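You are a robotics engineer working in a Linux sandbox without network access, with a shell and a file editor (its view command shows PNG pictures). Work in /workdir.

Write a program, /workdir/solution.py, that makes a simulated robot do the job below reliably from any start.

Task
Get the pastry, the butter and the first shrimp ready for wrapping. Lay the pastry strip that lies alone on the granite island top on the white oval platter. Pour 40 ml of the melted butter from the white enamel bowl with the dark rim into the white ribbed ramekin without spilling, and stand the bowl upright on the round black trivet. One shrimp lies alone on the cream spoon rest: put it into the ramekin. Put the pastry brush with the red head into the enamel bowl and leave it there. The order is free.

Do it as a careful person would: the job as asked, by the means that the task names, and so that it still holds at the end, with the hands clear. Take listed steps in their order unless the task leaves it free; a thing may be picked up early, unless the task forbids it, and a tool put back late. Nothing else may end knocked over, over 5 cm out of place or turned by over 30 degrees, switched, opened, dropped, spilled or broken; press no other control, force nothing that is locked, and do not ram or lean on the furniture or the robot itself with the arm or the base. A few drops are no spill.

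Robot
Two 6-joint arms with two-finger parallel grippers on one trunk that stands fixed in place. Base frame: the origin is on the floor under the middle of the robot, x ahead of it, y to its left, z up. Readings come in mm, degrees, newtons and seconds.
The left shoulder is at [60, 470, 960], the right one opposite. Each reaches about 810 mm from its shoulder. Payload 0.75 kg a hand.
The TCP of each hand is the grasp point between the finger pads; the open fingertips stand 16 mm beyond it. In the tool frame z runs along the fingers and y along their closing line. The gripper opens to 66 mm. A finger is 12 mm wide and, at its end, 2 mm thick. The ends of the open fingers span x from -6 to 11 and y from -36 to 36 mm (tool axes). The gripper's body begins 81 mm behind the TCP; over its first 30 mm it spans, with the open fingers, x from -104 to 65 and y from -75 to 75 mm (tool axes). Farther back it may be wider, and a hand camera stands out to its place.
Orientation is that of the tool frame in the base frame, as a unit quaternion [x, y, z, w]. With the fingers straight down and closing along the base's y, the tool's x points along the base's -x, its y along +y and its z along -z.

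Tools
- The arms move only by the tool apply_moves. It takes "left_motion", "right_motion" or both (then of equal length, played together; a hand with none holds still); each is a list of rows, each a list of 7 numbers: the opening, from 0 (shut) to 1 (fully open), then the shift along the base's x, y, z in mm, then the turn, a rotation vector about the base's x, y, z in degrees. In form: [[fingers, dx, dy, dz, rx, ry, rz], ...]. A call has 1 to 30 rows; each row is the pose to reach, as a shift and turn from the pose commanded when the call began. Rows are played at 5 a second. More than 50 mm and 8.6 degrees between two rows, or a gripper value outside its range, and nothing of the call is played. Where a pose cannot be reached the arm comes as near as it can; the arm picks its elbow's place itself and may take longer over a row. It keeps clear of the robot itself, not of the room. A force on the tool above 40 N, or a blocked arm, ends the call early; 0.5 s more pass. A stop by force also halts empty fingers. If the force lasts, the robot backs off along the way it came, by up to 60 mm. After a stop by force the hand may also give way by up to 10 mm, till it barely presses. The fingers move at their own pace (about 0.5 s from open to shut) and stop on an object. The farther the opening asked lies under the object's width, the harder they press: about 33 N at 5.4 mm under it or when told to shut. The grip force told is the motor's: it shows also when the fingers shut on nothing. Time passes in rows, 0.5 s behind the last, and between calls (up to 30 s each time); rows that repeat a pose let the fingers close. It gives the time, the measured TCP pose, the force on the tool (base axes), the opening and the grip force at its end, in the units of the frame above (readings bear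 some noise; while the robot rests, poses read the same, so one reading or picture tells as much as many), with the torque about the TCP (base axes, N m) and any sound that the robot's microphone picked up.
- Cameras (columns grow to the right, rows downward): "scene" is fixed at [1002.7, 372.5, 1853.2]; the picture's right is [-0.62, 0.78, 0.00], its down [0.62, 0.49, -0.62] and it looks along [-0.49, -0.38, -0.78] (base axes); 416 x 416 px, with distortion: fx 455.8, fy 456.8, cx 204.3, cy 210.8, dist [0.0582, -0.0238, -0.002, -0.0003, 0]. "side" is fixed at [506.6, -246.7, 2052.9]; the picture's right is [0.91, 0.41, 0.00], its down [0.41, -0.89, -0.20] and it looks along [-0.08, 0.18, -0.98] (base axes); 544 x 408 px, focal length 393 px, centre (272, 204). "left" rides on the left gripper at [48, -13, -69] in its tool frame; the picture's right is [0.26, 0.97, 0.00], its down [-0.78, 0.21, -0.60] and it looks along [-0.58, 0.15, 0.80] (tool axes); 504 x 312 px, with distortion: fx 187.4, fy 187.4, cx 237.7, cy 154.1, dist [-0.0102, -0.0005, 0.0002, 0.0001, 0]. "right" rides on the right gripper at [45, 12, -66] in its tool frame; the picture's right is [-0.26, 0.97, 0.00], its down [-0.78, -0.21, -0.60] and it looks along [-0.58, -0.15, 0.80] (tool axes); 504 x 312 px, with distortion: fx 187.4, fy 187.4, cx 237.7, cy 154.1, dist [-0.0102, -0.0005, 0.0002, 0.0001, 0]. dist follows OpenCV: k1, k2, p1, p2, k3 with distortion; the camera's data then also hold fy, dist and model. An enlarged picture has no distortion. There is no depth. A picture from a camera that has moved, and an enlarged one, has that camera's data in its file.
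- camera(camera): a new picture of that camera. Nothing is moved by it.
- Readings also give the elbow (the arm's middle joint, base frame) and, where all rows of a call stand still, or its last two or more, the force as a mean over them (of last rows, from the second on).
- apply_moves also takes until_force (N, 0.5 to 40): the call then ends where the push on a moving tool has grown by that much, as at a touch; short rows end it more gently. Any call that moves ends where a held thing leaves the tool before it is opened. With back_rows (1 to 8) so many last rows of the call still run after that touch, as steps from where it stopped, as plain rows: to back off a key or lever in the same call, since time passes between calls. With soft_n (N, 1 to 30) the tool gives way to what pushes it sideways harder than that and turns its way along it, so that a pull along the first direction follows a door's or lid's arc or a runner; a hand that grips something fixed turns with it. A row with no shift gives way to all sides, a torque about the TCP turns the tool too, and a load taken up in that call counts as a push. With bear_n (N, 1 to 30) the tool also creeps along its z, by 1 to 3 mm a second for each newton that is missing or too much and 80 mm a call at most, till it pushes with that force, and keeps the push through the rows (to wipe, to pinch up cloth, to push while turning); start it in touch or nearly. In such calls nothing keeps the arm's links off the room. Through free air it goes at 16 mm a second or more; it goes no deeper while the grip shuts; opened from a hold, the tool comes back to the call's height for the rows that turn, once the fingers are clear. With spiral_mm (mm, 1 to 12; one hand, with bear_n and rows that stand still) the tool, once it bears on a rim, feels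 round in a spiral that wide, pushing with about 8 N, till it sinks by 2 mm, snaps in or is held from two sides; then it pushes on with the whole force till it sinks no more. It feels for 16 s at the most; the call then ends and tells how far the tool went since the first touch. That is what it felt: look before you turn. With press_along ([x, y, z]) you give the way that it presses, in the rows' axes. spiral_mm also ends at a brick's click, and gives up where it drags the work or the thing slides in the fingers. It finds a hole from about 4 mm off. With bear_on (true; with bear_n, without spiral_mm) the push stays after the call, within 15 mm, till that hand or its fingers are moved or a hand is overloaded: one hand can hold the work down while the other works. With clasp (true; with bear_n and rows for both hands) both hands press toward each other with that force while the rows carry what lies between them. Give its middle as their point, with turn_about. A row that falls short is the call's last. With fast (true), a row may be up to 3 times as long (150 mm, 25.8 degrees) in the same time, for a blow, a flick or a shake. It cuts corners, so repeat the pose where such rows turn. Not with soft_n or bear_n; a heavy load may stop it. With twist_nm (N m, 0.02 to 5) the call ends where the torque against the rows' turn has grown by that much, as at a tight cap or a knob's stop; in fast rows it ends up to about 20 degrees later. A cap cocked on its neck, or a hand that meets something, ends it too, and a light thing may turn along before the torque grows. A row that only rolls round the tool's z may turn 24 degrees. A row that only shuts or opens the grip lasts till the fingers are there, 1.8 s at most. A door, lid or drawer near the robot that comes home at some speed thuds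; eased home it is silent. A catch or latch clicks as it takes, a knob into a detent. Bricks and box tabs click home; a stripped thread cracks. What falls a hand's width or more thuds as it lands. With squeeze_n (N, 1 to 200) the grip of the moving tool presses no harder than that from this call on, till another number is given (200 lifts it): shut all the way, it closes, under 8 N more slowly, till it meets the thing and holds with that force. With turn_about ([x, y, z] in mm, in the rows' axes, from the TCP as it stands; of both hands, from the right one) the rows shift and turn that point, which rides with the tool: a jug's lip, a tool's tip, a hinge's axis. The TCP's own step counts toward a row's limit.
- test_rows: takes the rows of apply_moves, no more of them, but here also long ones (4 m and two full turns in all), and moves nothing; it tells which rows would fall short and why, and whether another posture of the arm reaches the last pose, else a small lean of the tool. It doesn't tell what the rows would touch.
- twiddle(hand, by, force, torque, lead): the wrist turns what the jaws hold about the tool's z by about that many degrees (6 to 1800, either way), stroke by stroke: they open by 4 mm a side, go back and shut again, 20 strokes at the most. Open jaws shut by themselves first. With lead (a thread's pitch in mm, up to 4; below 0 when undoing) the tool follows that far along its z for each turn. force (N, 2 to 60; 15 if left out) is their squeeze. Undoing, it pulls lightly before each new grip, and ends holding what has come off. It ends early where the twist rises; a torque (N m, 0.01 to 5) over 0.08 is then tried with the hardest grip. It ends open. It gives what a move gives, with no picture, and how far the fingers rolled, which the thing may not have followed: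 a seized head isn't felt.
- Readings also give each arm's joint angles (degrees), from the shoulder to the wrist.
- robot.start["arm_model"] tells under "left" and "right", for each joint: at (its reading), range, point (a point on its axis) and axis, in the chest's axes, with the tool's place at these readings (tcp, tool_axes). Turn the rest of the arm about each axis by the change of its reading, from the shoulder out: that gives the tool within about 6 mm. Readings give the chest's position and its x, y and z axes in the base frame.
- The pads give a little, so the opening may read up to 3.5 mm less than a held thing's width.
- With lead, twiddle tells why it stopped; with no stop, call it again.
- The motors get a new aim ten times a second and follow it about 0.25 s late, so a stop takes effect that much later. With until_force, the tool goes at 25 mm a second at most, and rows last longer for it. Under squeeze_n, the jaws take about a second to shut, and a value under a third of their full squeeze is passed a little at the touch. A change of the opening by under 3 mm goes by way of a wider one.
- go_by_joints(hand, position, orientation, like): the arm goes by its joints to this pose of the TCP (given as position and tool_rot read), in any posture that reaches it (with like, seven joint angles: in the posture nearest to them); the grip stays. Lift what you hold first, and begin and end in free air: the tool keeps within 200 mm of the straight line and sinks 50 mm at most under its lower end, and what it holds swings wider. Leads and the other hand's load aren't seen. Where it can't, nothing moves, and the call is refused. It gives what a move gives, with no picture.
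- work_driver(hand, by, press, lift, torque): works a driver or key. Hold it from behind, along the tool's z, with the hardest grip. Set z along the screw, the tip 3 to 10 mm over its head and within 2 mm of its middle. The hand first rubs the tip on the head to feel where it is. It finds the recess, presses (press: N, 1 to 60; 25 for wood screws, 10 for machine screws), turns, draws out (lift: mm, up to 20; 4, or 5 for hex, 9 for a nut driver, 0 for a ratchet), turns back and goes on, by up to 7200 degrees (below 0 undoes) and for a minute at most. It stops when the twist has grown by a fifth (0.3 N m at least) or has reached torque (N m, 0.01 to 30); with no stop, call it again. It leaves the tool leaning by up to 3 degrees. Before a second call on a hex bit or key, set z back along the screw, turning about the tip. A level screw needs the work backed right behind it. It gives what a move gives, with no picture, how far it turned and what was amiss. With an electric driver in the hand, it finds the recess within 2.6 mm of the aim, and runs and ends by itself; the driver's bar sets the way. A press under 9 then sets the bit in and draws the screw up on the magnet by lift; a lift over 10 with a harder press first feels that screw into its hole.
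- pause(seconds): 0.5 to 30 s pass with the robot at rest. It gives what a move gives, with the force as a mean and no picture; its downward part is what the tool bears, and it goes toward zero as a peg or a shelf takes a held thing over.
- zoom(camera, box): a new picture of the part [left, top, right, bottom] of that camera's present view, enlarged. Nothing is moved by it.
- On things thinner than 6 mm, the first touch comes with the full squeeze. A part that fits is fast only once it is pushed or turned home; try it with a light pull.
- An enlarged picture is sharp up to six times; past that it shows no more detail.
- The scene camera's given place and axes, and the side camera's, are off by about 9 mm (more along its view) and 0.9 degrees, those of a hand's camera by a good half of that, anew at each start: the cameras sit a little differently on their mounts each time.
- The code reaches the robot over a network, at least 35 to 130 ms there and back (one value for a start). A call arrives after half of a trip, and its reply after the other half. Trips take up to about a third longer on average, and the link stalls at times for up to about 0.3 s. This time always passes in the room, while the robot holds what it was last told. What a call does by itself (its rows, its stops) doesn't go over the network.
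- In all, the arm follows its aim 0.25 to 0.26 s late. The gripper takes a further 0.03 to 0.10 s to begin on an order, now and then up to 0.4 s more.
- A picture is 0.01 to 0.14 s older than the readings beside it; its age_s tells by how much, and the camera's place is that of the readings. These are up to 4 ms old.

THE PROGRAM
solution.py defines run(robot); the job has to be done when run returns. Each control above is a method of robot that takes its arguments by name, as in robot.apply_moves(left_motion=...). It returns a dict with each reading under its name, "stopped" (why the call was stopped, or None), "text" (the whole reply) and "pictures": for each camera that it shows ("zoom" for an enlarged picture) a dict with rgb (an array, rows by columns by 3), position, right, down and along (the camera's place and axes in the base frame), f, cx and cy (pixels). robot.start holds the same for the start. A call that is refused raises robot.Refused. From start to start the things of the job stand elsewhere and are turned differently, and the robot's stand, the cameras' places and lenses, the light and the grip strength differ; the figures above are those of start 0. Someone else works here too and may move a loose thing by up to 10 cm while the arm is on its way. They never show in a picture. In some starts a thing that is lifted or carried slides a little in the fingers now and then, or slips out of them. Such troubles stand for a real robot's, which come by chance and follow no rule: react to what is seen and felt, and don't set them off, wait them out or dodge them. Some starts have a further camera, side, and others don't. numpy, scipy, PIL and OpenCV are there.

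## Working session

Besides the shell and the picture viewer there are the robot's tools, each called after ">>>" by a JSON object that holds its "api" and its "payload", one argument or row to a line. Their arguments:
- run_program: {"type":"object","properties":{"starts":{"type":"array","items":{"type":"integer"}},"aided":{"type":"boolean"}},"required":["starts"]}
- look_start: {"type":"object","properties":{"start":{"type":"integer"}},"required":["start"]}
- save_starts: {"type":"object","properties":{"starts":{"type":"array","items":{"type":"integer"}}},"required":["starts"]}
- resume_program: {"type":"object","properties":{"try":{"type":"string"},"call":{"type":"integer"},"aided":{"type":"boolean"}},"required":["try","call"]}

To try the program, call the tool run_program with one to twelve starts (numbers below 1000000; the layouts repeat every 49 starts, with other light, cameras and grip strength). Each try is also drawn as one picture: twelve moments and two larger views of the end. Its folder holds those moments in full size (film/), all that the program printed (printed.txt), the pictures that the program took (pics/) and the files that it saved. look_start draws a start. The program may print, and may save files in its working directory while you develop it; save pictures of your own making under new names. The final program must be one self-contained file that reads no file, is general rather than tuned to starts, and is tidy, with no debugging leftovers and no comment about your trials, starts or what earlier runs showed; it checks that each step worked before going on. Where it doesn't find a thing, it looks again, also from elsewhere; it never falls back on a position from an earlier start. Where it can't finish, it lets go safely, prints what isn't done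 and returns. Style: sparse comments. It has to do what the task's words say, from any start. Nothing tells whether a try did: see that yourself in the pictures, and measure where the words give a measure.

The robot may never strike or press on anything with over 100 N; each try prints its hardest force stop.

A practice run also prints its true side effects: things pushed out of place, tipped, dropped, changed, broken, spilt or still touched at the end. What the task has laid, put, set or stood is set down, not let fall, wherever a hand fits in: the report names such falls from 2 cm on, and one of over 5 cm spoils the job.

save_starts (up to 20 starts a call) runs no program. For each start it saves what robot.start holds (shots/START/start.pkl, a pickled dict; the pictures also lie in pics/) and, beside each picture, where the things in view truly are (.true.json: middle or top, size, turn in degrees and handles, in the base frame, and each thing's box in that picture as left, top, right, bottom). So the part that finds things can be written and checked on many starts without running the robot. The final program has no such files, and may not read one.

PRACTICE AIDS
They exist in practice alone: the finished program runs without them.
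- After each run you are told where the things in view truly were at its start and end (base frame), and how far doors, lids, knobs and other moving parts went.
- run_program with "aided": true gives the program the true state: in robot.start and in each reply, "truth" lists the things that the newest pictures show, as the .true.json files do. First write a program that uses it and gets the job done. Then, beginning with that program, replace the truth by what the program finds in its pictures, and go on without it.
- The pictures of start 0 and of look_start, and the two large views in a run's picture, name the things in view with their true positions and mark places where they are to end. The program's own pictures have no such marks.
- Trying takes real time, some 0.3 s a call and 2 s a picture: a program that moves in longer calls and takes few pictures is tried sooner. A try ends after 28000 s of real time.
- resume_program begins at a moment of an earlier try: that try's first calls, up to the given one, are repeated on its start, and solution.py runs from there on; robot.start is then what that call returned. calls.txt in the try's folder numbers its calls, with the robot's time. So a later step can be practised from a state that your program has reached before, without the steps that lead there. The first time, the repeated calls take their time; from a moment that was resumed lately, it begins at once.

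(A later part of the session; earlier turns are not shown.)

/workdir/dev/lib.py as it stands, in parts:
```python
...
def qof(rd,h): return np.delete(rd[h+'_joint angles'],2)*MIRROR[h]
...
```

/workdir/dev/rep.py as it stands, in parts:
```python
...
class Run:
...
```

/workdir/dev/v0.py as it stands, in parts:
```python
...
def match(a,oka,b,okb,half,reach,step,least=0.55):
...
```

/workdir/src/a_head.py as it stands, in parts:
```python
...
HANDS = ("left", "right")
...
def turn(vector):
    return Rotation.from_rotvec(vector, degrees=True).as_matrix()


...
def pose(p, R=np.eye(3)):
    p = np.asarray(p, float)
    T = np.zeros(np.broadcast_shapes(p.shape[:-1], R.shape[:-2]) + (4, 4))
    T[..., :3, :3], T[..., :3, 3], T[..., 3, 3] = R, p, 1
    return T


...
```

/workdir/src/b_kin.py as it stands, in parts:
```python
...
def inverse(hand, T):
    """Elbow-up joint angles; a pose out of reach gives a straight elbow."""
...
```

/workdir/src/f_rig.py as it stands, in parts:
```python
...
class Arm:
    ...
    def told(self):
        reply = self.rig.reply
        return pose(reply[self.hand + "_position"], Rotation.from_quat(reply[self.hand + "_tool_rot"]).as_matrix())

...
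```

```bash
cd /workdir && cut -c1-215 runs/012_start5/printed.txt | grep -v point_camera | grep -v 'stays.*True' | grep -v measure | awk '/put_shrimp/{f=1} f' | head -120
```

```text
[440 488.6]  > put_shrimp()
[445 493.7]    inspect(ramekin) -> <[549.8   0.5 914. ] x0 z0/0> (0.73, 1.00) TRUE [550.0, 0.0, 937.0] -90.0 0 
[450 498.3]    inspect(rest) -> <[638.5  32.1 914. ] x-1 z0/0> (0.92, 1.00)  
[457 498.3]    search(shrimp views:sc,sc,sc,si,si,le,ri) -> ((<[633.9  33.9 933. ] x-0 z17/179>, 0.93), (<[639.4  45.  934.6] x30 z17/179>, 0.74), (<[624.5  29.6 930.2] x-37 z17/179>, 0.65), (<[647.4  25.6 937. ] x-
[462 503.7]    inspect(shrimp) -> <[634.2  34.1 933.1] x2 z17/179> (0.88, 1.00) TRUE [634.0, 33.0, 932.0]   
[462 503.7]    plan_room_for_shrimp((Plan(-4.0 left <[637.5  56.9 945.8] x-88 z133/-45> | <[638.   31.2 934.2] x19 z17/179>), Plan(-4.0 left <[637.5  53.7 948.4] x90 z130/-47> | <[638.   31.2 934.2] x19 z17/179>), P
[462 503.7]    > take(shrimp Plan(-5.1 left <[637.5  56.9 945.8] x-88 z133/-45> | <[638.   31.2 934.2] x19 z17/179>))
[463 519.2]      set_fingers(left 30.00) -> None <[ 566.1  109.1 1049.6] x-83 z140/-54> w30.0 q[ -30.   30.   58.  -21.   56. -129.] e[-0.1 -0.3 -0.9  0.1 -0.1 -0.3] F[-16.1, 8.4, -4.9] 
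[478 533.0]      approach(left <[637.5  56.9 945.8] x-88 z133/-45>) -> None err [0.6 1.2 4.3] <[638.1  58.1 975.1] x-89 z131/-44> w30.0 q[ -32.   47.   46.  -16.   38. -130.] e[ 0.2 -2.9 -0.7 -0.2 -0.3  0.2] F[-2.9,
[480 536.0]      lower(left 945.80) -> 967.33 <[639.8  56.9 967.3] x-89 z131/-44> w30.0 q[ -32.   48.   46.  -17.   38. -129.] e[ 0.2 -0.5 -0.3  0.1  0.2 -0.2] F[-9.8, 5.7, 1.0] 
[480 536.0]      FAILED in take something is in the hand's way
[480 536.0]  > recover()
[491 550.9]    stays(bowl views:sc,sc,sc,si,si,le,ri) -> False (0.37, 1.00) gap 0.3 
[491 550.9]    search(bowl views:sc,sc,sc,si,si,le,ri) -> ((<[378.3  -3.5 932. ] x0 z0/0>, 0.37), (<[379.1  -2.1 914. ] x0 z0/0>, 0.32))  
[491 550.9]  shrimp_in() -> False  
[491 550.9]  > put_shrimp()
[496 559.1]    inspect(ramekin) -> <[549.8   0.1 914. ] x0 z0/0> (0.75, 1.00) TRUE [550.0, 0.0, 937.0] -90.0 0 
[501 563.6]    inspect(rest) -> <[638.9  31.9 914. ] x-1 z0/0> (0.85, 1.00)  
[506 568.4]    inspect(shrimp) -> <[635.3  34.4 933.4] x4 z17/179> (0.65, 1.00) TRUE [634.0, 33.0, 932.0]   
[506 568.4]    plan_room_for_shrimp((Plan(-3.1 left <[623.5  24.9 942. ] x171 z121/-5> | <[640.6  32.8 935. ] x-29 z17/179>), Plan(-4.3 left <[618.1  24.3 942.3] x-177 z121/-11> | <[639.8  31.1 934.8] x-21 z17/179>)
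[506 568.4]    > take(shrimp Plan(-5.3 left <[639.3  58.  946.3] x-94 z134/-50> | <[637.1  32.8 933.9] x12 z17/179>))
[507 584.7]      set_fingers(left 30.00) -> None <[ 328.2  571.6 1141.4] x-161 z175/58> w30.0 q[ 20. -15.  90.   0. 100.  -0.] e[ 0.2 -0.4 -0.3 -0.1  0.   0.3] F[0.4, 0.3, -0.3] 
[522 601.4]      stays(shrimp views:sc,ri,le,si) -> False (0.69, 0.95) gap 9.3 
[522 601.4]      FAILED in approach the shrimp has moved
[522 601.4]  > recover()
[533 615.3]    search(bowl views:sc,sc,sc,si,si,le,ri) -> ((<[378.4  -3.5 932. ] x0 z0/0>, 0.37), (<[379.1  -2.2 914. ] x0 z0/0>, 0.31))  
[533 615.3]  shrimp_in() -> False  
[533 615.3]  > put_shrimp()
[538 623.7]    inspect(ramekin) -> <[549.8   0.1 914. ] x0 z0/0> (0.75, 1.00) TRUE [550.0, 0.0, 937.0] -90.0 0 
[543 627.9]    inspect(rest) -> <[638.9  31.9 914. ] x-1 z0/0> (0.86, 1.00)  
[548 632.5]    inspect(shrimp) -> <[635.1  34.2 933.3] x4 z17/179> (0.64, 1.00) TRUE [634.0, 33.0, 932.0]   
[548 632.5]    plan_room_for_shrimp((Plan(-3.1 left <[623.4  24.7 942. ] x171 z121/-5> | <[640.5  32.6 934.9] x-29 z17/179>), Plan(-4.3 left <[618.   24.1 942.3] x-176 z121/-11> | <[639.7  31.  934.7] x-21 z17/179>)
[548 632.5]    > take(shrimp Plan(-5.3 left <[639.1  57.9 946.3] x-94 z134/-49> | <[637.   32.7 933.9] x12 z17/179>))
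[549 647.7]      set_fingers(left 30.00) -> None <[ 328.2  572.  1141.1] x-161 z175/58> w30.0 q[ 20. -15.  90.  -0. 100.  -0.] e[ 0.1 -0.4 -0.4  0.   0.1  0.2] F[-1.0, -0.7, -0.4] 
[564 664.1]      stays(shrimp views:sc,ri,le,si) -> False (0.69, 0.85) gap 6.0 
[564 664.1]      FAILED in approach the shrimp has moved
[564 664.1]  > recover()
[575 678.4]    search(bowl views:sc,sc,sc,si,si,le,ri) -> ((<[378.4  -3.5 932. ] x0 z0/0>, 0.37), (<[379.2  -2.2 914. ] x0 z0/0>, 0.30))  
[575 678.4]  shrimp_in() -> False  
[575 678.4]  > put_shrimp()
[580 687.0]    inspect(ramekin) -> <[549.8   0.2 914. ] x0 z0/0> (0.75, 1.00) TRUE [550.0, 0.0, 937.0] -90.0 0 
[585 691.5]    inspect(rest) -> <[638.9  31.9 914. ] x-1 z0/0> (0.85, 1.00)  
[590 696.0]    inspect(shrimp) -> <[635.4  34.4 933.4] x4 z17/179> (0.66, 1.00) TRUE [634.0, 33.0, 932.0]   
[590 696.0]    plan_room_for_shrimp((Plan(-3.5 left <[639.2  58.2 946.3] x-94 z134/-49> | <[637.2  32.9 934. ] x13 z17/179>), Plan(-3.1 left <[623.7  24.9 942.1] x172 z121/-5> | <[640.7  32.9 935. ] x-29 z17/179>), 
[590 696.0]    > take(shrimp Plan(-5.3 left <[639.2  58.2 946.3] x-94 z134/-49> | <[637.2  32.9 934. ] x13 z17/179>))
[591 712.2]      set_fingers(left 30.00) -> None <[ 328.1  572.  1141.5] x-161 z175/59> w30.0 q[ 20. -15.  90.   0. 100.   0.] e[ 0.1 -0.4 -0.2 -0.2 -0.1 -0.1] F[-1.5, 0.0, -0.4] 
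[604 727.0]      approach(left <[639.2  58.2 946.3] x-94 z134/-49>) -> None err [-0.2  0.6 -0.9] <[639.   58.8 970.4] x-95 z132/-49> w30.0 q[ -31.   49.   42.  -21.   43. -120.] e[ 0.1 -0.3 -0.3  0.2  0.1 -0.4] F[3.
[609 732.8]      lower(left 946.30) -> 950.18 <[639.2  60.1 950.2] x-93 z133/-49> w30.0 q[ -31.   51.   42.  -21.   43. -121.] e[ 0.  -0.4 -0.4  0.1 -0.1 -0. ] F[6.6, -3.1, 6.0] 
[610 735.6]      set_fingers(left 0 5) -> None <[639.3  60.2 946.1] x-93 z134/-49> w7.8 q[ -31.   51.   43.  -21.   42. -120.] e[ 0.  -0.4 -1.   0.2  0.5 -0.3] F[1.4, -1.4, 3.5] 
[610 735.6]    < take -> left  
[610 735.6]    > put(left Plan(-4.0 left <[560.8   7.  973.3] x-128 z139/-42> | <[554.1  -8.7 948.7] x-31 z42/-166>) 24)
[623 748.5]      stays(trivet views:sc,ri,le,si) -> False (0.29, 0.82) gap 0.7 
[623 748.5]      FAILED in approach the trivet has moved
[623 748.5]  > recover()
[633 757.5]    search(bowl views:sc,sc,sc,si,si,le,ri) -> ((<[379.1  -2.  914. ] x0 z0/0>, 0.48), (<[378.3  -3.4 932. ] x0 z0/0>, 0.35))  
[633 757.5]  shrimp_in() -> False  
[633 757.5]  > put_shrimp()
[633 757.5]    > put(left Plan(-4.0 left <[560.8   7.  973.3] x-128 z139/-42> | <[554.1  -8.7 948.7] x-31 z42/-166>) 24)
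[640 768.3]      stays(bowl views:sc,ri,le,si) -> False (0.27, 0.85) gap 0.2 
[640 768.3]      FAILED in approach the bowl has moved
[640 768.3]  > recover()
[650 775.6]  shrimp_in() -> False  
[650 775.6]  > put_shrimp()
[650 775.6]    > put(left Plan(-4.0 left <[560.8   7.  973.3] x-128 z139/-42> | <[554.1  -8.7 948.7] x-31 z42/-166>) 24)
[657 785.5]      stays(bowl views:sc,ri,le,si) -> False (0.26, 0.85) gap 0.3 
[657 785.5]      FAILED in approach the bowl has moved
[657 785.5]  > recover()
[667 793.0]  shrimp_in() -> False  
Not done: put the shrimp into the ramekin (the bowl has moved).
[675 805.5]  lower(left 914.00) -> 983.23 <[643.7  61.2 983.2] x-95 z130/-47> w7.5 q[ -30.   48.   42.  -21.   42. -121.] e[ 0.  -0.5 -0.2  0.1  0.  -0. ] F[6.0, -2.5, 6.5] 
[676 806.9]  set_fingers(left 30.00) -> None <[643.4  61.4 982.2] x-95 z130/-47> w30.5 q[ -30.   48.   42.  -21.   42. -121.] e[ 0.  -0.5 -0.2  0.1  0.  -0. ] F[-4.3, 0.8, 3.7] 
[677 808.9]  brush_in() -> False  
[677 808.9]  > put_brush()
[689 814.5]    search(bowl views:sc,sc,sc,si,si,le,ri) -> ((<[378.   -3.1 932. ] x0 z0/0>, 0.49))  
[745 860.7]    search(bowl views:sc,ri,si,sc,ri,si,sc,ri,le,si,sc,le,si,sc,le,si,sc,ri,si,sc,ri,si,sc,ri,si,sc,le,si,sc,le,si) -> ((<[378.   -3.2 932. ] x0 z0/0>, 0.47))  4s
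[750 869.0]    inspect(bowl) -> <[378.5  -3.6 932. ] x0 z0/0> (0.60, 1.00) TRUE [378.0, -4.0, 971.0] -91.0 0 7s
[755 874.6]    inspect(brush) -> <[ 638.6 -382.4  914. ] x97 z0/0> (0.89, 1.00) TRUE [639.0, -382.0, 920.0] 97.0 0 
[755 874.6]    > take(brush Plan(-3.0 right <[ 643.  -432.2  937.1] x107 z141/-73> | <[ 638.6 -382.4  914. ] x97 z0/0>) 12.00)
[756 877.0]      set_fingers(right 44.00) -> None <[ 574.1 -382.7 1055.7] x64 z159/4> w44.0 q[ 10.  18.  69.  -1.  71. 126.] e[ 0.2 -0.5  0.1 -0.4 -0.4  0.5] F[-10.7, -2.6, -3.5] 
[771 893.5]      approach(right <[ 643.  -432.2  937.1] x107 z141/-73>) -> None err [-1.4  0.3 -1.9] <[ 642.  -431.8  959.6] x105 z142/-71> w44.0 q[ 16.  48.  42. -38.  87.  88.] e[-0.1 -0.4 -0.8 -0.4  0.  -0.1] F[5
[776 899.2]      lower(right 925.10) -> 939.70 <[ 642.7 -431.7  939.7] x106 z141/-73> w44.0 q[ 16.  50.  42. -38.  87.  88.] e[ 0.  -0.1 -0.7 -0.4  0.3 -0.2] F[2.8, 0.0, 4.8] 
[777 900.6]      set_fingers(right 0 200) -> None <[ 642.7 -432.2  940.9] x106 z141/-73> w0.0 q[ 16.  50.  42. -38.  87.  88.] e[-0.1 -0.1 -0.7  0.   0.2 -0.1] F[-11.4, -2.0, 3.3] 
[778 902.5]      set_fingers(right 44.00) -> None <[ 642.5 -432.2  941.5] x106 z141/-73> w43.8 q[ 16.  50.  42. -38.  87.  88.] e[-0.1 -0.1 -0.6  0.   0.  -0.1] F[-21.5, -5.4, -3.7] 
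[778 902.5]      FAILED in take the fingers missed the brush
[778 902.5]  > recover()
[789 915.9]    stays(bowl views:sc,sc,sc,si,si,le,ri) -> False (0.37, 1.00) gap 0.2 
[789 915.9]    search(bowl views:sc,sc,sc,si,si,le,ri) -> ((<[378.3  -3.5 932. ] x0 z0/0>, 0.37), (<[379.2  -2.1 914. ] x0 z0/0>, 0.31))  
[789 915.9]  brush_in() -> False  
[789 915.9]  > put_brush()
[796 915.9]    search(bowl views:sc,sc,sc,si,si,le,ri) -> ((<[378.4  -3.5 932. ] x0 z0/0>, 0.37), (<[379.1  -2.2 914. ] x0 z0/0>, 0.31))  
[856 977.1]    search(bowl views:sc,ri,si,sc,ri,si,sc,ri,si,sc,le,si,sc,le,si,sc,ri,si,sc,ri,si,sc,ri,si,sc,le,si,sc,le,si) -> ((<[378.   -3.3 932. ] x0 z0/0>, 0.43))  3s
[861 984.8]    inspect(bowl) -> <[378.4  -3.5 932. ] x0 z0/0> (0.60, 1.00) TRUE [378.0, -4.0, 971.0] -91.0 0 6s
[866 990.5]    inspect(brush) -> <[ 639.  -382.5  914. ] x97 z0/0> (0.91, 1.00) TRUE [639.0, -382.0, 920.0] 97.0 0 
[866 990.5]    > take(brush Plan(-3.0 right <[ 643.5 -432.3  937.1] x107 z141/-73> | <[ 639.  -382.5  914. ] x97 z0/0>) 12.00)
[867 992.7]      set_fingers(right 44.00) -> None <[ 574.9 -381.2 1055.7] x64 z159/4> w43.8 q[ 10.  18.  69.  -2.  71. 126.] e[-0.  -0.7  0.7 -0.  -0.6 -0. ] F[4.7, -0.4, 5.6] 
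[882 1009.0]      approach(right <[ 643.5 -432.3  937.1] x107 z141/-73>) -> None err [0.5 0.1 4.3] <[ 644.5 -432.1  965.8] x105 z141/-70> w43.8 q[ 16.  48.  41. -38.  88.  88.] e[-0.  -3.6  1.4 -0.2 -1.   0.5] F[25.
[885 1013.0]      lower(right 925.10) -> 944.81 <[ 644.  -431.9  944.8] x106 z141/-72> w43.8 q[ 16.  49.  42. -38.  86.  89.] e[-0.  -0.3 -0.1 -0.2  0.2 -0.2] F[3.7, 0.0, 4.9] 
[886 1014.4]      set_fingers(right 0 200) -> None <[ 643.9 -431.7  942.2] x106 z141/-72> w0.0 q[ 16.  50.  42. -38.  86.  89.] e[-0.  -0.5 -0.2 -0.3  0.2 -0.2] F[-16.0, -5.3, -1.3] 
[887 1016.4]      set_fingers(right 44.00) -> None <[ 644.  -431.8  942.5] x106 z141/-72> w44.4 q[ 16.  50.  42. -38.  86.  88.] e[-0.  -0.6 -0.1 -0.3  0.1 -0.1] F[-17.3, -4.9, -4.1] 
[887 1016.4]      FAILED in take the fingers missed the brush
[887 1016.4]  > recover()
[898 1030.0]    stays(bowl views:sc,sc,sc,si,si,le,ri) -> False (0.37, 1.00) gap 0.0 
[898 1030.0]    search(bowl views:sc,sc,sc,si,si,le,ri) -> ((<[378.4  -3.5 932. ] x0 z0/0>, 0.37), (<[379.2  -2.1 914. ] x0 z0/0>, 0.31))  
[898 1030.0]  brush_in() -> False  
[898 1030.0]  > put_brush()
[905 1030.0]    search(bowl views:sc,sc,sc,si,si,le,ri) -> ((<[378.3  -3.5 932. ] x0 z0/0>, 0.37), (<[379.1  -2.1 914. ] x0 z0/0>, 0.32))  
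[966 1092.5]    search(bowl views:sc,ri,si,sc,ri,si,sc,ri,si,sc,ri,le,si,sc,le,si,sc,ri,si,sc,ri,si,sc,ri,si,sc,le,si,sc,le,si) -> ((<[378.   -3.4 932. ] x0 z0/0>, 0.43))  4s
[971 1100.2]    inspect(bowl) -> <[378.4  -3.6 932. ] x0 z0/0> (0.61, 1.00) TRUE [378.0, -4.0, 971.0] -91.0 0 6s
[976 1105.8]    inspect(brush) -> <[ 639.  -382.5  914. ] x97 z0/0> (0.92, 1.00) TRUE [639.0, -382.0, 920.0] 97.0 0 
[976 1105.8]    > take(brush Plan(-3.0 right <[ 643.4 -432.3  937.1] x107 z141/-73> | <[ 639.  -382.5  914. ] x97 z0/0>) 12.00)
[977 1108.2]      set_fingers(right 44.00) -> None <[ 575.1 -383.5 1056.7] x64 z158/4> w44.0 q[ 10.  18.  69.  -1.  70. 126.] e[ 0.2 -0.1 -0.6 -0.2  0.3  0.5] F[2.9, 1.1, 7.1] 
[990 1122.4]      approach(right <[ 643.4 -432.3  937.1] x107 z141/-73>) -> None err [-0.6  0.7 -0.8] <[ 643.3 -431.5  960.8] x105 z141/-70> w44.0 q[ 16.  48.  42. -38.  87.  88.] e[ 0.1 -0.4 -0.4 -0.5 -0.1 -0. ] F[
[998 1131.3]      lower(right 925.10) -> 931.90 <[ 643.8 -431.5  931.9] x107 z140/-74> w43.5 q[ 16.  51.  42. -39.  87.  88.] e[-0.1 -0.2 -0.2  0.2 -0.  -0.2] F[16.3, 5.9, 11.7] 
[999 1132.7]      set_fingers(right 0 200) -> None <[ 644.1 -430.1  931.9] x107 z140/-73> w15.9 q[ 16.  51.  42. -39.  87.  88.] e[-0.2 -0.2 -0.1  0.   0.1 -0. ] F[-17.3, -5.1, 1.7] 
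[999 1132.7]    < take -> right  
[1003 1134.9]    regard(right) -> None (<[ 639.7 -384.   966.2] x97 z3/-117>, (0.04, 0.97)) now <[ 639.4 -381.6  975.7] x97 z6/-159> held <[ 47.6   9.3 -16.2] x13 z140/-179> TRUE [630.0, -385.0, 980.0] 109.0 5 
[1003 1134.9]    > put(right Plan(-0.2 right <[ 451.8  -46.6 1037.2] x178 z107/-23> | <[426.4 -31.3 995.6] x150 z34/150>) 34)
[1015 1155.2]      stays(bowl views:sc,ri,le,si) -> False (0.32, 0.83) gap 1.4 
[1015 1155.2]      FAILED in approach the bowl has moved
[1015 1155.2]  > recover()
```

```bash
cd /workdir && cat >> dev/rep.py <<'EOF'
def motions(r):
    "per moving call: n, hand, aims (rows), q before, reply"
    cmd={h:told(r.log['start'],h) for h in HANDS}; prev=r.log['start']; out=[]
    for n,(c,kw,rp) in enumerate(r.calls,1+r.off):
        if isinstance(rp,str) or 'left_position' not in rp: continue
        if c=='go_by_joints': cmd[kw['hand']]=pose(kw['position'],Rotation.from_quat(kw['orientation']).as_matrix())
        if c=='apply_moves':
            for h in HANDS:
                if h+'_motion' in kw:
                    m=np.array(kw[h+'_motion']); Ts=pose(cmd[h][:3,3]+m[:,1:4],turn(m[:,4:])@cmd[h][:3,:3])
                    out.append(dict(n=n,hand=h,aims=inverse(h,Ts),aim0=inverse(h,cmd[h]),q0=qof(prev,h),q=qof(rp,h),rp=rp,prev=prev,fingers=m[:,0]))
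                    cmd[h]=told(rp,h) if rp['stopped'] else Ts[-1]
        prev=rp
    return out
EOF
cat > dev/a4.py <<'EOF'
exec(open('/workdir/dev/rep.py').read())
import re
for st in (4,5,8):
    r=Run(f'012_start{st}'); M={m['n']:m for m in motions(r)}
    L=open(r.dir+'/printed.txt').read().split('\n'); a=None
    for l in L:
        m=re.match(r'\[ *(\d+) [^\]]*\] +(approach|lower)\((.*?)\) -> (\S+)',l)
        if m and m.group(2)=='approach': a=int(m.group(1))
        if m and m.group(2)=='lower' and a:
            n=int(m.group(1)); ms=[M[k] for k in range(a+1,n+2) if k in M]
            print(st,n,m.group(3),'->',m.group(4),'q2,3',np.round(ms[0]['q'][1:3]),'w',ms[0]['rp'][ms[0]['hand']+'_gripper_width'])
            print('   z ',' '.join(f"{x['rp'][x['hand']+'_position'][2]:6.1f}" for x in ms))
            print('   e2',' '.join(f"{(x['aims'][-1]-x['q'])[1]:6.2f}" for x in ms))
            a=None
EOF
python3 dev/a4.py
```

```text
4 78 left 923.48 -> 937.45 q2,3 [37. 57.] w 55.9
   z   953.7  946.5  940.2  939.5  934.2
   e2  -0.29  -0.59  -0.98  -0.49  -0.79
4 138 left 923.43 -> 948.96 q2,3 [37. 55.] w 55.9
   z   956.9  953.1  950.6 1131.9
   e2  -0.40   0.01  -0.08  -1.98
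4 181 left 923.43 -> 944.63 q2,3 [36. 56.] w 55.9
   z   957.9  954.8  948.2  946.2  941.1
   e2  -0.24  -0.03  -0.32  -0.01  -0.41
4 245 left 923.43 -> 931.37 q2,3 [36. 56.] w 55.9
   z   958.8  953.0  948.3  942.0  937.9  935.7  932.9  930.2
   e2   0.04  -0.04  -0.03  -0.22  -0.31  -0.07   0.19  -0.11
4 311 left 923.00 -> 928.57 q2,3 [37. 56.] w 55.9
   z   954.8  951.3  946.7  942.7  936.3  935.2  929.9  928.7  928.6
   e2  -0.50  -0.47  -0.54  -0.50  -0.67  -0.21  -0.48  -0.26  -0.36
4 363 left 923.00 -> 928.35 q2,3 [36. 56.] w 55.9
   z   962.7  956.0  949.6  946.8  941.3  937.1  933.2  928.6  928.6  928.5  928.7
   e2  -0.02  -0.18  -0.35  -0.12  -0.19  -0.05   0.14   0.10   0.42   0.64   0.64
4 425 right 974.40 -> 974.42 q2,3 [ -1. 108.] w 43.9
   z  1000.4  993.6  990.5  985.3  982.6  980.2  976.8  978.7
   e2  -0.01  -0.27  -0.04  -0.16  -0.17  -0.09  -0.21  -0.21
4 531 right 984.97 -> 992.28 q2,3 [-31. 134.] w 4.8
   z  1018.6 1013.1 1007.3 1003.7  997.6  995.7  994.7  991.2
   e2   0.01  -0.15  -0.21   0.02  -0.15   0.09   0.45  -0.15
4 665 right 956.50 -> 956.84 q2,3 [36. 53.] w 29.9
   z   976.7  973.1  965.7  965.6  961.1  958.7  958.6  958.3  958.4
   e2  -0.64  -0.10  -0.36  -0.04  -0.32  -0.30  -0.20  -0.11  -0.11
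4 684 right 948.93 -> 959.21 q2,3 [30. 63.] w 5.5
   z   976.8  969.1  966.6  961.2  960.7  958.0
   e2  -0.44  -0.68  -0.32  -0.26   0.04  -0.26
4 726 right 945.03 -> 944.93 q2,3 [39. 56.] w 30.6
   z   971.8  961.4  960.1  954.6  953.4  949.3  949.2
   e2  -0.35  -0.72  -0.47  -0.76  -0.60  -0.74  -0.84
4 750 right 956.26 -> 956.27 q2,3 [25. 75.] w 14.3
   z   986.5  983.4  978.6  973.9  967.8  961.1  958.9  955.6  954.7  954.5
   e2  -0.22  -0.11   0.00  -0.09  -0.18  -0.43  -0.32  -0.52  -0.60  -0.60
4 791 right 923.00 -> 928.67 q2,3 [ 8. 99.] w 43.9
   z   956.4  952.1  946.5  939.7  935.5  932.4  929.9  929.8  930.0
   e2  -0.39  -0.18  -0.17  -0.46  -0.34  -0.20  -0.18   0.25   0.15
4 845 right 1032.24 -> 1032.43 q2,3 [ 1. 94.] w 16.1
   z  1058.2 1053.4 1048.1 1045.8 1040.9 1037.6 1035.8 1030.6 1030.1 1028.1
   e2   0.02   0.04  -0.05   0.46   0.46   0.39   0.58   0.18   0.15  -0.25
5 78 left 923.19 -> 939.17 q2,3 [37. 54.] w 56.0
   z   956.7  953.7  947.2  941.0  939.5  937.0
   e2  -0.72  -0.28  -0.44  -0.60  -0.26  -0.66
5 261 right 974.40 -> 974.72 q2,3 [12. 98.] w 44.0
   z   997.3  990.2  986.8  981.5  976.9  976.7  976.4  976.1  976.6
   e2  -0.12  -0.28  -0.08  -0.29  -0.37  -0.23  -0.11  -0.12  -0.12
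5 359 right 986.99 -> 993.26 q2,3 [ 9. 98.] w 5.3
   z  1014.0 1008.9 1003.5  998.5  993.9  993.3  992.9  993.4
   e2  -0.37  -0.50  -0.44  -0.47  -0.52  -0.28   0.06   0.06
5 480 left 945.80 -> 967.33 q2,3 [48. 46.] w 30.0
   z   970.8  970.2 1143.4
   e2  -0.82  -0.52  -1.60
5 609 left 946.30 -> 950.18 q2,3 [50. 43.] w 30.0
   z   965.6  959.6  959.6  955.6  953.7  949.6
   e2  -0.40  -0.60  -0.44  -0.58  -0.43  -0.43
5 776 right 925.10 -> 939.70 q2,3 [48. 42.] w 44.0
   z   955.0  949.8  944.8  943.0  938.7  939.9
   e2  -0.13  -0.24  -0.36  -0.17  -0.08  -0.08
5 885 right 925.10 -> 944.81 q2,3 [49. 42.] w 43.8
   z   949.1  946.2  943.8  941.2
   e2  -0.78  -0.59  -0.30  -0.50
5 998 right 925.10 -> 931.90 q2,3 [48. 42.] w 44.0
   z   957.8  951.1  948.5  940.7  936.6  932.3  931.2  930.8  930.8
   e2  -0.23  -0.24   0.04  -0.37  -0.48  -0.67  -0.48  -0.19  -0.19
5 1043 right 1029.19 -> 1046.65 q2,3 [40. 56.] w 15.9
   z  1055.5 1051.0 1048.0 1044.1 1042.7
   e2  -0.46  -0.46  -0.26  -0.06  -0.16
8 88 left 923.48 -> 929.98 q2,3 [35. 59.] w 56.0
   z   954.6  947.4  940.9  938.0  931.8  931.4  930.4  930.4
   e2   0.01  -0.18  -0.47  -0.25  -0.47  -0.26  -0.06  -0.06
8 137 left 923.48 -> 930.41 q2,3 [36. 58.] w 55.7
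   z   955.1  949.0  947.3  940.1  933.1  931.1  930.9  930.6
   e2  -0.31  -0.40  -0.09  -0.37  -0.56  -0.55  -0.24  -0.34
8 206 left 923.19 -> 930.24 q2,3 [36. 55.] w 56.0
   z   960.9  953.6  947.3  944.8  937.7  934.3  931.7  930.5  930.1
   e2  -0.01  -0.28  -0.55  -0.32  -0.39  -0.28  -0.20  -0.18  -0.38
8 257 left 923.19 -> 930.24 q2,3 [36. 58.] w 55.4
   z   953.6  951.0  945.8  940.4  935.3  930.5  930.4  930.5  930.2
   e2  -0.57  -0.33  -0.39  -0.46  -0.42  -0.50  -0.17   0.15   0.05
8 307 left 923.19 -> 930.31 q2,3 [35. 58.] w 55.4
   z   955.0  949.4  943.7  941.5  935.4  930.6  930.6  930.6  930.2
   e2  -0.37  -0.43  -0.49  -0.05  -0.22  -0.39  -0.07   0.26  -0.04
8 357 left 923.00 -> 930.16 q2,3 [35. 58.] w 56.0
   z   955.6  953.4  946.0  943.6  938.0  931.3  930.3  930.3  929.9
   e2  -0.46  -0.12  -0.37  -0.13  -0.19  -0.45  -0.22   0.10  -0.20
8 422 right 974.40 -> 971.42 q2,3 [12. 92.] w 44.2
   z   999.5  995.2  990.4  985.9  981.9  979.9  978.9  974.9  975.3
   e2  -0.30  -0.24  -0.19  -0.13  -0.20  -0.17  -0.03  -0.30  -0.30
8 526 right 982.38 -> 990.16 q2,3 [ -7. 113.] w 4.8
   z  1012.5 1006.8 1003.2  997.3  993.3  992.4  992.1  992.1
   e2  -0.31  -0.42  -0.23  -0.35  -0.25   0.06   0.37   0.37
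8 667 right 956.50 -> 957.04 q2,3 [39. 51.] w 29.8
   z   981.0  978.2  973.0  965.6  965.6  961.0  960.1  959.9  959.8  959.4
   e2  -0.37  -0.22  -0.17  -0.46  -0.29  -0.42  -0.35  -0.25  -0.18  -0.28
8 724 right 956.50 -> 958.95 q2,3 [38. 53.] w 30.1
   z   976.7  971.5  969.7  964.2  963.0  961.7  960.9
   e2  -0.47  -0.51  -0.34  -0.53  -0.46  -0.29  -0.39
8 742 right 950.19 -> 971.50 q2,3 [25. 76.] w 5.4
   z   980.6  976.8  974.6 1144.8
   e2  -0.85  -0.76  -0.57  -0.02
8 1134 right 923.00 -> 929.13 q2,3 [15. 90.] w 43.5
   z   958.7  952.9  950.2  944.3  939.5  935.0  931.5  930.5  930.4  930.6
   e2  -0.13  -0.38  -0.03  -0.18  -0.23  -0.18  -0.12   0.07   0.36   0.26
8 1161 right 1039.04 -> 1039.56 q2,3 [19. 70.] w 16.3
   z  1071.2 1065.6 1060.9 1056.2 1053.0 1050.7 1047.9 1045.5 1042.9 1039.4
   e2  -0.01  -0.11  -0.11  -0.12   0.01   0.39   0.31   0.32   0.33  -0.17
```

```bash
cd /workdir && for s in 1 3 5 6 8; do echo "== $s"; awk '/pour_butter/{exit} {print}' runs/012_start$s/printed.txt | grep -E 'set_fingers\(left 12|set_fingers\(right 12|FAILED|STOPPED|inspect_strip|TEXT' | cut -c1-170; done; grep -l "strip" dev/x*.py; sed -n 1,62p dev/x3.py | grep -n -i -B2 -A22 "def strip\|strip" | head -80
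```

```text
== 1
[ 55  73.1]  inspect_strip() -> pts2260@[469.3  98.7 918. ]  
[ 82 103.9]      set_fingers(left 12 5) -> None <[399.  106.6 930.4] x167 z180/136> w35.3 q[-45.  30.  71.  -5.  81. -34.] e[ 0.1 -0.2 -0.   0.3  0.2 -0.2] F[0.9, -3.1, 9
[ 83 105.3]      FAILED in take the fingers missed the strip
[100 125.2]  inspect_strip() -> pts2290@[469.9  97.6 918. ]  
[130 159.6]      set_fingers(left 12 5) -> None <[400.1 106.6 930.6] x171 z179/152> w36.5 q[-45.  31.  70.  -5.  81. -37.] e[ 0.1 -0.1 -0.   0.3  0.2 -0. ] F[-1.7, -0.8, 
[131 160.9]      FAILED in take the fingers missed the strip
[148 181.0]  inspect_strip() -> pts2291@[469.3  97.9 918. ]  
[172 210.9]      set_fingers(left 12 5) -> None <[399.7 107.5 933.9] x171 z180/-9> w11.3 q[-45.  30.  71.  -4.  80. -38.] e[ 0.  -0.7 -0.4 -0.1 -0.   0.1] F[2.2, -1.1, 4.
[207 258.1]  inspect_strip() -> pts2871@[411.1  71.6 920.2]  
[213 262.6]    FAILED in lay_pastry there is no room or reach to take the pastry
[230 280.6]  inspect_strip() -> pts2796@[413.2  71.4 920.1]  
[235 284.8]    FAILED in lay_pastry there is no room or reach to take the pastry
[252 299.2]  inspect_strip() -> pts2730@[414.7  71.6 920. ]  
[257 303.1]    FAILED in lay_pastry there is no room or reach to take the pastry
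[274 317.0]  inspect_strip() -> pts2744@[414.1  71.1 920.1]  
== 3
[ 64  75.2]  inspect_strip() -> pts2451@[526.1  50.7 918.4]  
[ 86 102.8]      FAILED in take something is in the hand's way
[107 124.5]  inspect_strip() -> pts2434@[526.   50.5 918.2]  
[138 164.4]      set_fingers(left 12 5) -> None <[439.4  61.2 932. ] x-9 z171/-9> w33.4 q[-48.  39.  56.   3.  78. 139.] e[ 0.2  0.  -0.1  0.1  0.1  0.2] F[-1.7, -0.3, 7.
[139 166.2]      FAILED in take the fingers missed the strip
[160 188.2]  inspect_strip() -> pts2395@[527.1  48.4 918.1]  
[188 224.2]      set_fingers(left 12 5) -> None <[439.   54.2 932.2] x-3 z168/-3> w18.2 q[-50.  39.  56.   6.  76. 132.] e[ 0.2 -0.3 -0.1  0.1  0.3 -0. ] F[12.8, -16.7, 1
[189 225.8]    STOPPED stopped in row 6 (left hand): the held thing left the tool; the commanded pose is now the measured one {'left': ([-17.2, 19.5, -5.1], [51.3, 35.8, 
[189 225.8]    FAILED in lay_pastry stopped in row 6 (left hand): the held thing left the tool; the commanded pose is now the measured one
[239 289.8]  inspect_strip() -> pts2457@[455.3  49.5 918.2]  
[270 331.9]      set_fingers(left 12 5) -> None <[360.   51.2 932.2] x-5 z180/-166> w27.1 q[-54.  34.  64.  -3.  82. 131.] e[ 0.   0.4  0.9  0.  -0.1 -0.1] F[-3.9, 2.7, 5
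[306 387.6]  inspect_strip() -> pts2560@[456.4  49.6 918.3]  
[336 419.8]      set_fingers(left 12 5) -> None <[368.5  47.1 932.3] x-176 z180/-143> w12.5 q[-53.  36.  60.  -3.  83. -57.] e[-0.2 -1.5  3.6  0.4 -3.3 -0.2] F[-2.9, 1.8,
[371 464.5]  inspect_strip() -> pts2730@[424.4  45.8 918.3]  
== 5
[ 52  76.6]  inspect_strip() -> pts2235@[523.8  99.7 918.1]  
[ 79 111.5]      set_fingers(left 12 5) -> None <[447.5 111.7 936.7] x170 z177/169> w12.3 q[-41.  40.  54.  -5.  89. -32.] e[ 0.1 -0.7 -0.1  0.  -0.4 -0.2] F[-20.5, 16.9,
[111 157.7]  inspect_strip() -> pts2231@[496.9 100.6 918. ]  
[117 162.2]    FAILED in lay_pastry there is no room or reach to take the pastry
[133 182.4]  inspect_strip() -> pts2146@[497.1 100.4 918. ]  
[138 186.8]    FAILED in lay_pastry there is no room or reach to take the pastry
[154 201.4]  inspect_strip() -> pts2136@[496.3 100.7 918. ]  
[159 205.8]    FAILED in lay_pastry there is no room or reach to take the pastry
[175 220.3]  inspect_strip() -> pts2142@[496.3 100.8 918. ]  
[180 224.8]    FAILED in lay_pastry there is no room or reach to take the pastry
[196 239.5]  inspect_strip() -> pts2142@[497.2 100.7 918. ]  
[201 243.9]    FAILED in lay_pastry there is no room or reach to take the pastry
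[217 258.3]  inspect_strip() -> pts2138@[496.6 100.8 918. ]  
== 6
[ 58  74.3]  inspect_strip() -> pts2236@[575.2  56.2 918.3]  
[ 89 115.0]      set_fingers(left 12 5) -> None <[487.3  64.9 929.2] x-11 z162/-9> w15.9 q[-47.  40.  55.  10.  70. 141.] e[ 0.3 -0.2 -0.1  0.1  0.2  0. ] F[-2.4, -0.6, 6
[ 90 116.1]    STOPPED stopped in row 3 (left hand): the held thing left the tool; the commanded pose is now the measured one {'left': ([-17.7, 19.0, -4.5], [47.2, 39.5, 
[ 90 116.1]    FAILED in lay_pastry stopped in row 3 (left hand): the held thing left the tool; the commanded pose is now the measured one
[134 178.4]  inspect_strip() -> pts2468@[451.4  91.2 918. ]  
[160 210.0]      set_fingers(left 12 5) -> None <[517.6  70.9 938.2] x165 z126/-12> w11.5 q[-51.  30.  86.  63.  34. -83.] e[-0.2 -0.3  2.   5.7 -1.2 -5.7] F[-3.1, 2.4, 2
[191 256.1]  inspect_strip() -> pts2471@[476.1  84.1 918.3]  
[220 286.9]      set_fingers(left 12 5) -> None <[383.2 109.9 929.3] x-18 z179/143> w43.7 q[-48.  28.  75.  -2.  77. 150.] e[ 0.   0.5  0.5  0.1  0.1 -0.2] F[4.7, -5.4, 1
[221 289.1]      FAILED in take the fingers missed the strip
[240 310.7]  inspect_strip() -> pts2277@[474.   83.5 918. ]  
[268 345.2]      set_fingers(left 12 5) -> None <[386.6 107.8 929.4] x160 z179/126> w12.0 q[-48.  29.  74.  -2.  78. -28.] e[ 0.2 -0.2 -0.   0.1 -0.1 -0.1] F[4.8, -6.3, 1
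[304 392.3]  inspect_strip() -> pts2395@[434.   97.6 918. ]  
[337 425.5]      set_fingers(left 12 5) -> None <[346.1 128.7 920.1] x-18 z178/134> w12.2 q[-50.  22.  87.  -2.  73. 148.] e[ 0.  -0.4 -0.4 -0.1  0.1 -0.1] F[-1.5, 0.5, 2
[372 482.2]  inspect_strip() -> pts517@[275.2  59.8 918. ]  
== 8
[ 61  75.7]  inspect_strip() -> pts2350@[524.9  42.5 918.5]  
[ 89 114.9]      set_fingers(left 12 5) -> None <[439.2  57.1 930. ] x-9 z169/-9> w41.9 q[-50.  38.  59.  10.  76. 135.] e[-0.1 -0.1 -0.4  0.  -0.   0.1] F[-2.6, 2.6, 7.8
[ 90 117.2]      FAILED in take the fingers missed the strip
[110 139.7]  inspect_strip() -> pts2324@[524.9  41.9 918.3]  
[138 178.2]      set_fingers(left 12 5) -> None <[437.   54.2 930.1] x-9 z169/-7> w11.5 q[-51.  38.  58.  10.  76. 134.] e[ 0.2 -0.3 -0.1  0.2  0.3 -0. ] F[-6.6, 7.0, 1.1
[175 237.9]  inspect_strip() -> pts2343@[493.5  41.5 918.2]  
[207 278.1]      STOPPED stopped in row 3 (left hand): the held thing left the tool; the commanded pose is now the measured one {'left': ([2.6, -2.7, 1.2], [52.1, 39.8, 0
[207 278.1]      FAILED in set_fingers stopped in row 3 (left hand): the held thing left the tool; the commanded pose is now the measured one
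[227 300.4]  inspect_strip() -> pts2221@[475.   37.6 918.2]  
[258 342.7]      set_fingers(left 12 5) -> None <[379.5  38.2 930. ] x-3 z177/0> w45.1 q[-54.  38.  58.   4.  84. 126.] e[-0.   0.  -0.1  0.2  0.1  0.1] F[-5.0, 4.3, 6.3]
[259 344.9]      FAILED in take the fingers missed the strip
[279 366.9]  inspect_strip() -> pts2260@[474.4  37.5 918.3]  
[308 406.8]      STOPPED stopped in row 3 (left hand): the held thing left the tool; the commanded pose is now the measured one {'left': ([1.2, -2.7, -0.2], [54.6, 38.1, 
[308 406.8]      FAILED in set_fingers stopped in row 3 (left hand): the held thing left the tool; the commanded pose is now the measured one
[328 428.5]  inspect_strip() -> pts2353@[448.   32.8 918.2]  
[358 465.6]      set_fingers(left 12 5) -> None <[355.6  27.2 929.8] x179 z180/161> w18.6 q[-56.  38.  57.   2.  86. -58.] e[ 0.1 -0.2 -0.   0.2  0.2  0.1] F[0.0, -0.3, 5
[359 467.2]    STOPPED stopped in row 6 (left hand): the held thing left the tool; the commanded pose is now the measured one {'left': ([-9.4, 15.5, -4.3], [57.8, 35.9, 0
[359 467.2]    FAILED in lay_pastry stopped in row 6 (left hand): the held thing left the tool; the commanded pose is now the measured one
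dev/x1.py
dev/x3.py
17-    def park(a): a.move(a.raised(a.q,100),15); a.move(PARK*MIRROR[a.hand])
18-    R.move(PARK)
19:    # strip
20:    sp=P['strip']; ax=unit(sp[-1]-sp[0]); c=sp[4]; g=c-55*ax; g[2]=TOP+3
21-    T,f=pinches(g,bearing(ax),[0.],[0.]); sc=np.minimum(ease('left',T),40)/5+np.minimum(hand_clearance('left',T,50,P),6)+4*-T[:,2,2]
22:    T=T[sc.argmax()]; T[2,3]+=TOP+1.5-carry(T,hand_points(50))[:,2].min(); print('strip',T[:3,2],hand_clearance('left',T,50,P))
23:    L.set_fingers(50); descend(L,T,'strip'); shots('strip at',g,130,rig.fixed+['left'])
24-    L.set_fingers(0,4); err(L,T,'shut'); print(rig.reply['left_grasp_force'])
25:    T1=shifted(T,-50*ax+[0,0,3]); L.glide(T1,step=6); err(L,T1,'drag'); shots('drag',c-50*ax,140,None,'strip')
26-    for h in(25,60,110):
27:        L.glide(shifted(T1,[0,0,h]),step=8); err(L,shifted(T1,[0,0,h]),'lift'); shots(f'lift{h}',c-50*ax+[0,0,h/2],140,rig.fixed+['left'],'strip')
28-    tgt=pose(P['platter'][:3,3]+[0,0,5.5+6],spin(2,-85-bearing(ax)))@pose(-c)@T; print(ease('left',tgt),hand_clearance('left',tgt,40,P))
29-    q=L.joints(tgt); L.move(L.raised(q,110),20); shots('over',tgt[:3,3]+[0,-50,50],160)
30-    for h in(60,30,10):
31-        L.move(L.raised(q,h),8); shots(f'down{h}',tgt[:3,3]+[0,-50,20],160,['scene'])
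32:    print(L.lower(q)); err(L,tgt,'laid'); L.set_fingers(48); park(L); shots('laid',P['platter'][:3,3],170,None,'strip')
33-    # shrimp
34-    sp=P['shrimp']; tang=bearing(np.gradient(sp,axis=0)); best=[]
35-    for hand in HANDS:
36-      for i in range(1,7):
37-        T,f=pinches(sp[i],tang[i],np.arange(-32,33,8.),np.arange(-24,25,8.))
38-        e=ease(hand,T); ok=e>8; T,f,e=T[ok],f[ok],e[ok]
39-        if not len(T): continue
40-        for dz in(-5,-3,-1,1):
41-            T2=shifted(T,[0,0,dz]); c=hand_clearance(hand,T2,30,P,['bowl'] if hand=='left' else [])
42-            sc=np.where(c<0,-99,np.minimum(c,3)+np.minimum(e,25)/5-f*.6-dz*.7-0.15*(i-2.5)**2); j=sc.argmax(); best.append((sc[j],hand,i,dz,c[j],e[j],f[j],T2[j]))
43-    b=max(best,key=lambda b:b[0]); print(b); hand,T=b[1],b[-1]; A=rig.arms[hand]
44-    A.set_fingers(30); descend(A,T,'shrimp'); shots('shrimp at',sp[3],70,rig.fixed+[hand],'shrimp')
45-    A.set_fingers(0,5); err(A,T,'shut'); shots('shrimp shut',sp[3],70,rig.fixed+[hand],'shrimp'); held=carry(np.linalg.inv(A.tool),sp)
46-    A.move(A.raised(A.q,70),8); err(A,T,'lifted'); shots('shrimp up',A.tool[:3,3],70,rig.fixed+[hand],'shrimp')
47-    yaw,pitch,drop=combinations(np.arange(-60,61,10.),np.arange(0,41,5.),[0,5,10,15,20,25,30.])
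48-    az=bearing(T[:3,2]); Rm=spin(2,az+yaw)@spin(1,pitch)@spin(2,-az)@T[:3,:3]; pts=held@np.swapaxes(Rm,1,2)
49-    p=rm-(pts.max(1)+pts.min(1))/2; p[:,2]=922.5+9+drop-pts[:,:,2].min(1); Tp=pose(p,Rm)
50-    c=hand_clearance(hand,Tp,30,P); e=ease(hand,Tp); sc=np.where(c<1,-99,np.minimum(c,4))+np.minimum(e,25)/5-drop/5-pitch/20-abs(yaw)/100; j=sc.argmax(); print(yaw[j],pitch[j],drop[j],c[j],e[j])
51-    descend(A,Tp[j],'put'); shots('put',rm+[0,0,40],80,None,'shrimp'); A.set_fingers(min(A.width+10,34)); park(A); shots('put2',rm+[0,0,40],70,None,'shrimp')
52-    # brush
53-    B=P['brush']; g=carry(B,np.array([[-58,0,2.]]))[0]
54-    T,f=pinches(g,bearing(B[:3,0]),[-10,0,10.],[-15,0,15.]); f=f+3*(1+T[:,2,2]); T[:,2,3]+=TOP+1.5-carry(T,hand_points(44))[:,:,2].min(1)
```

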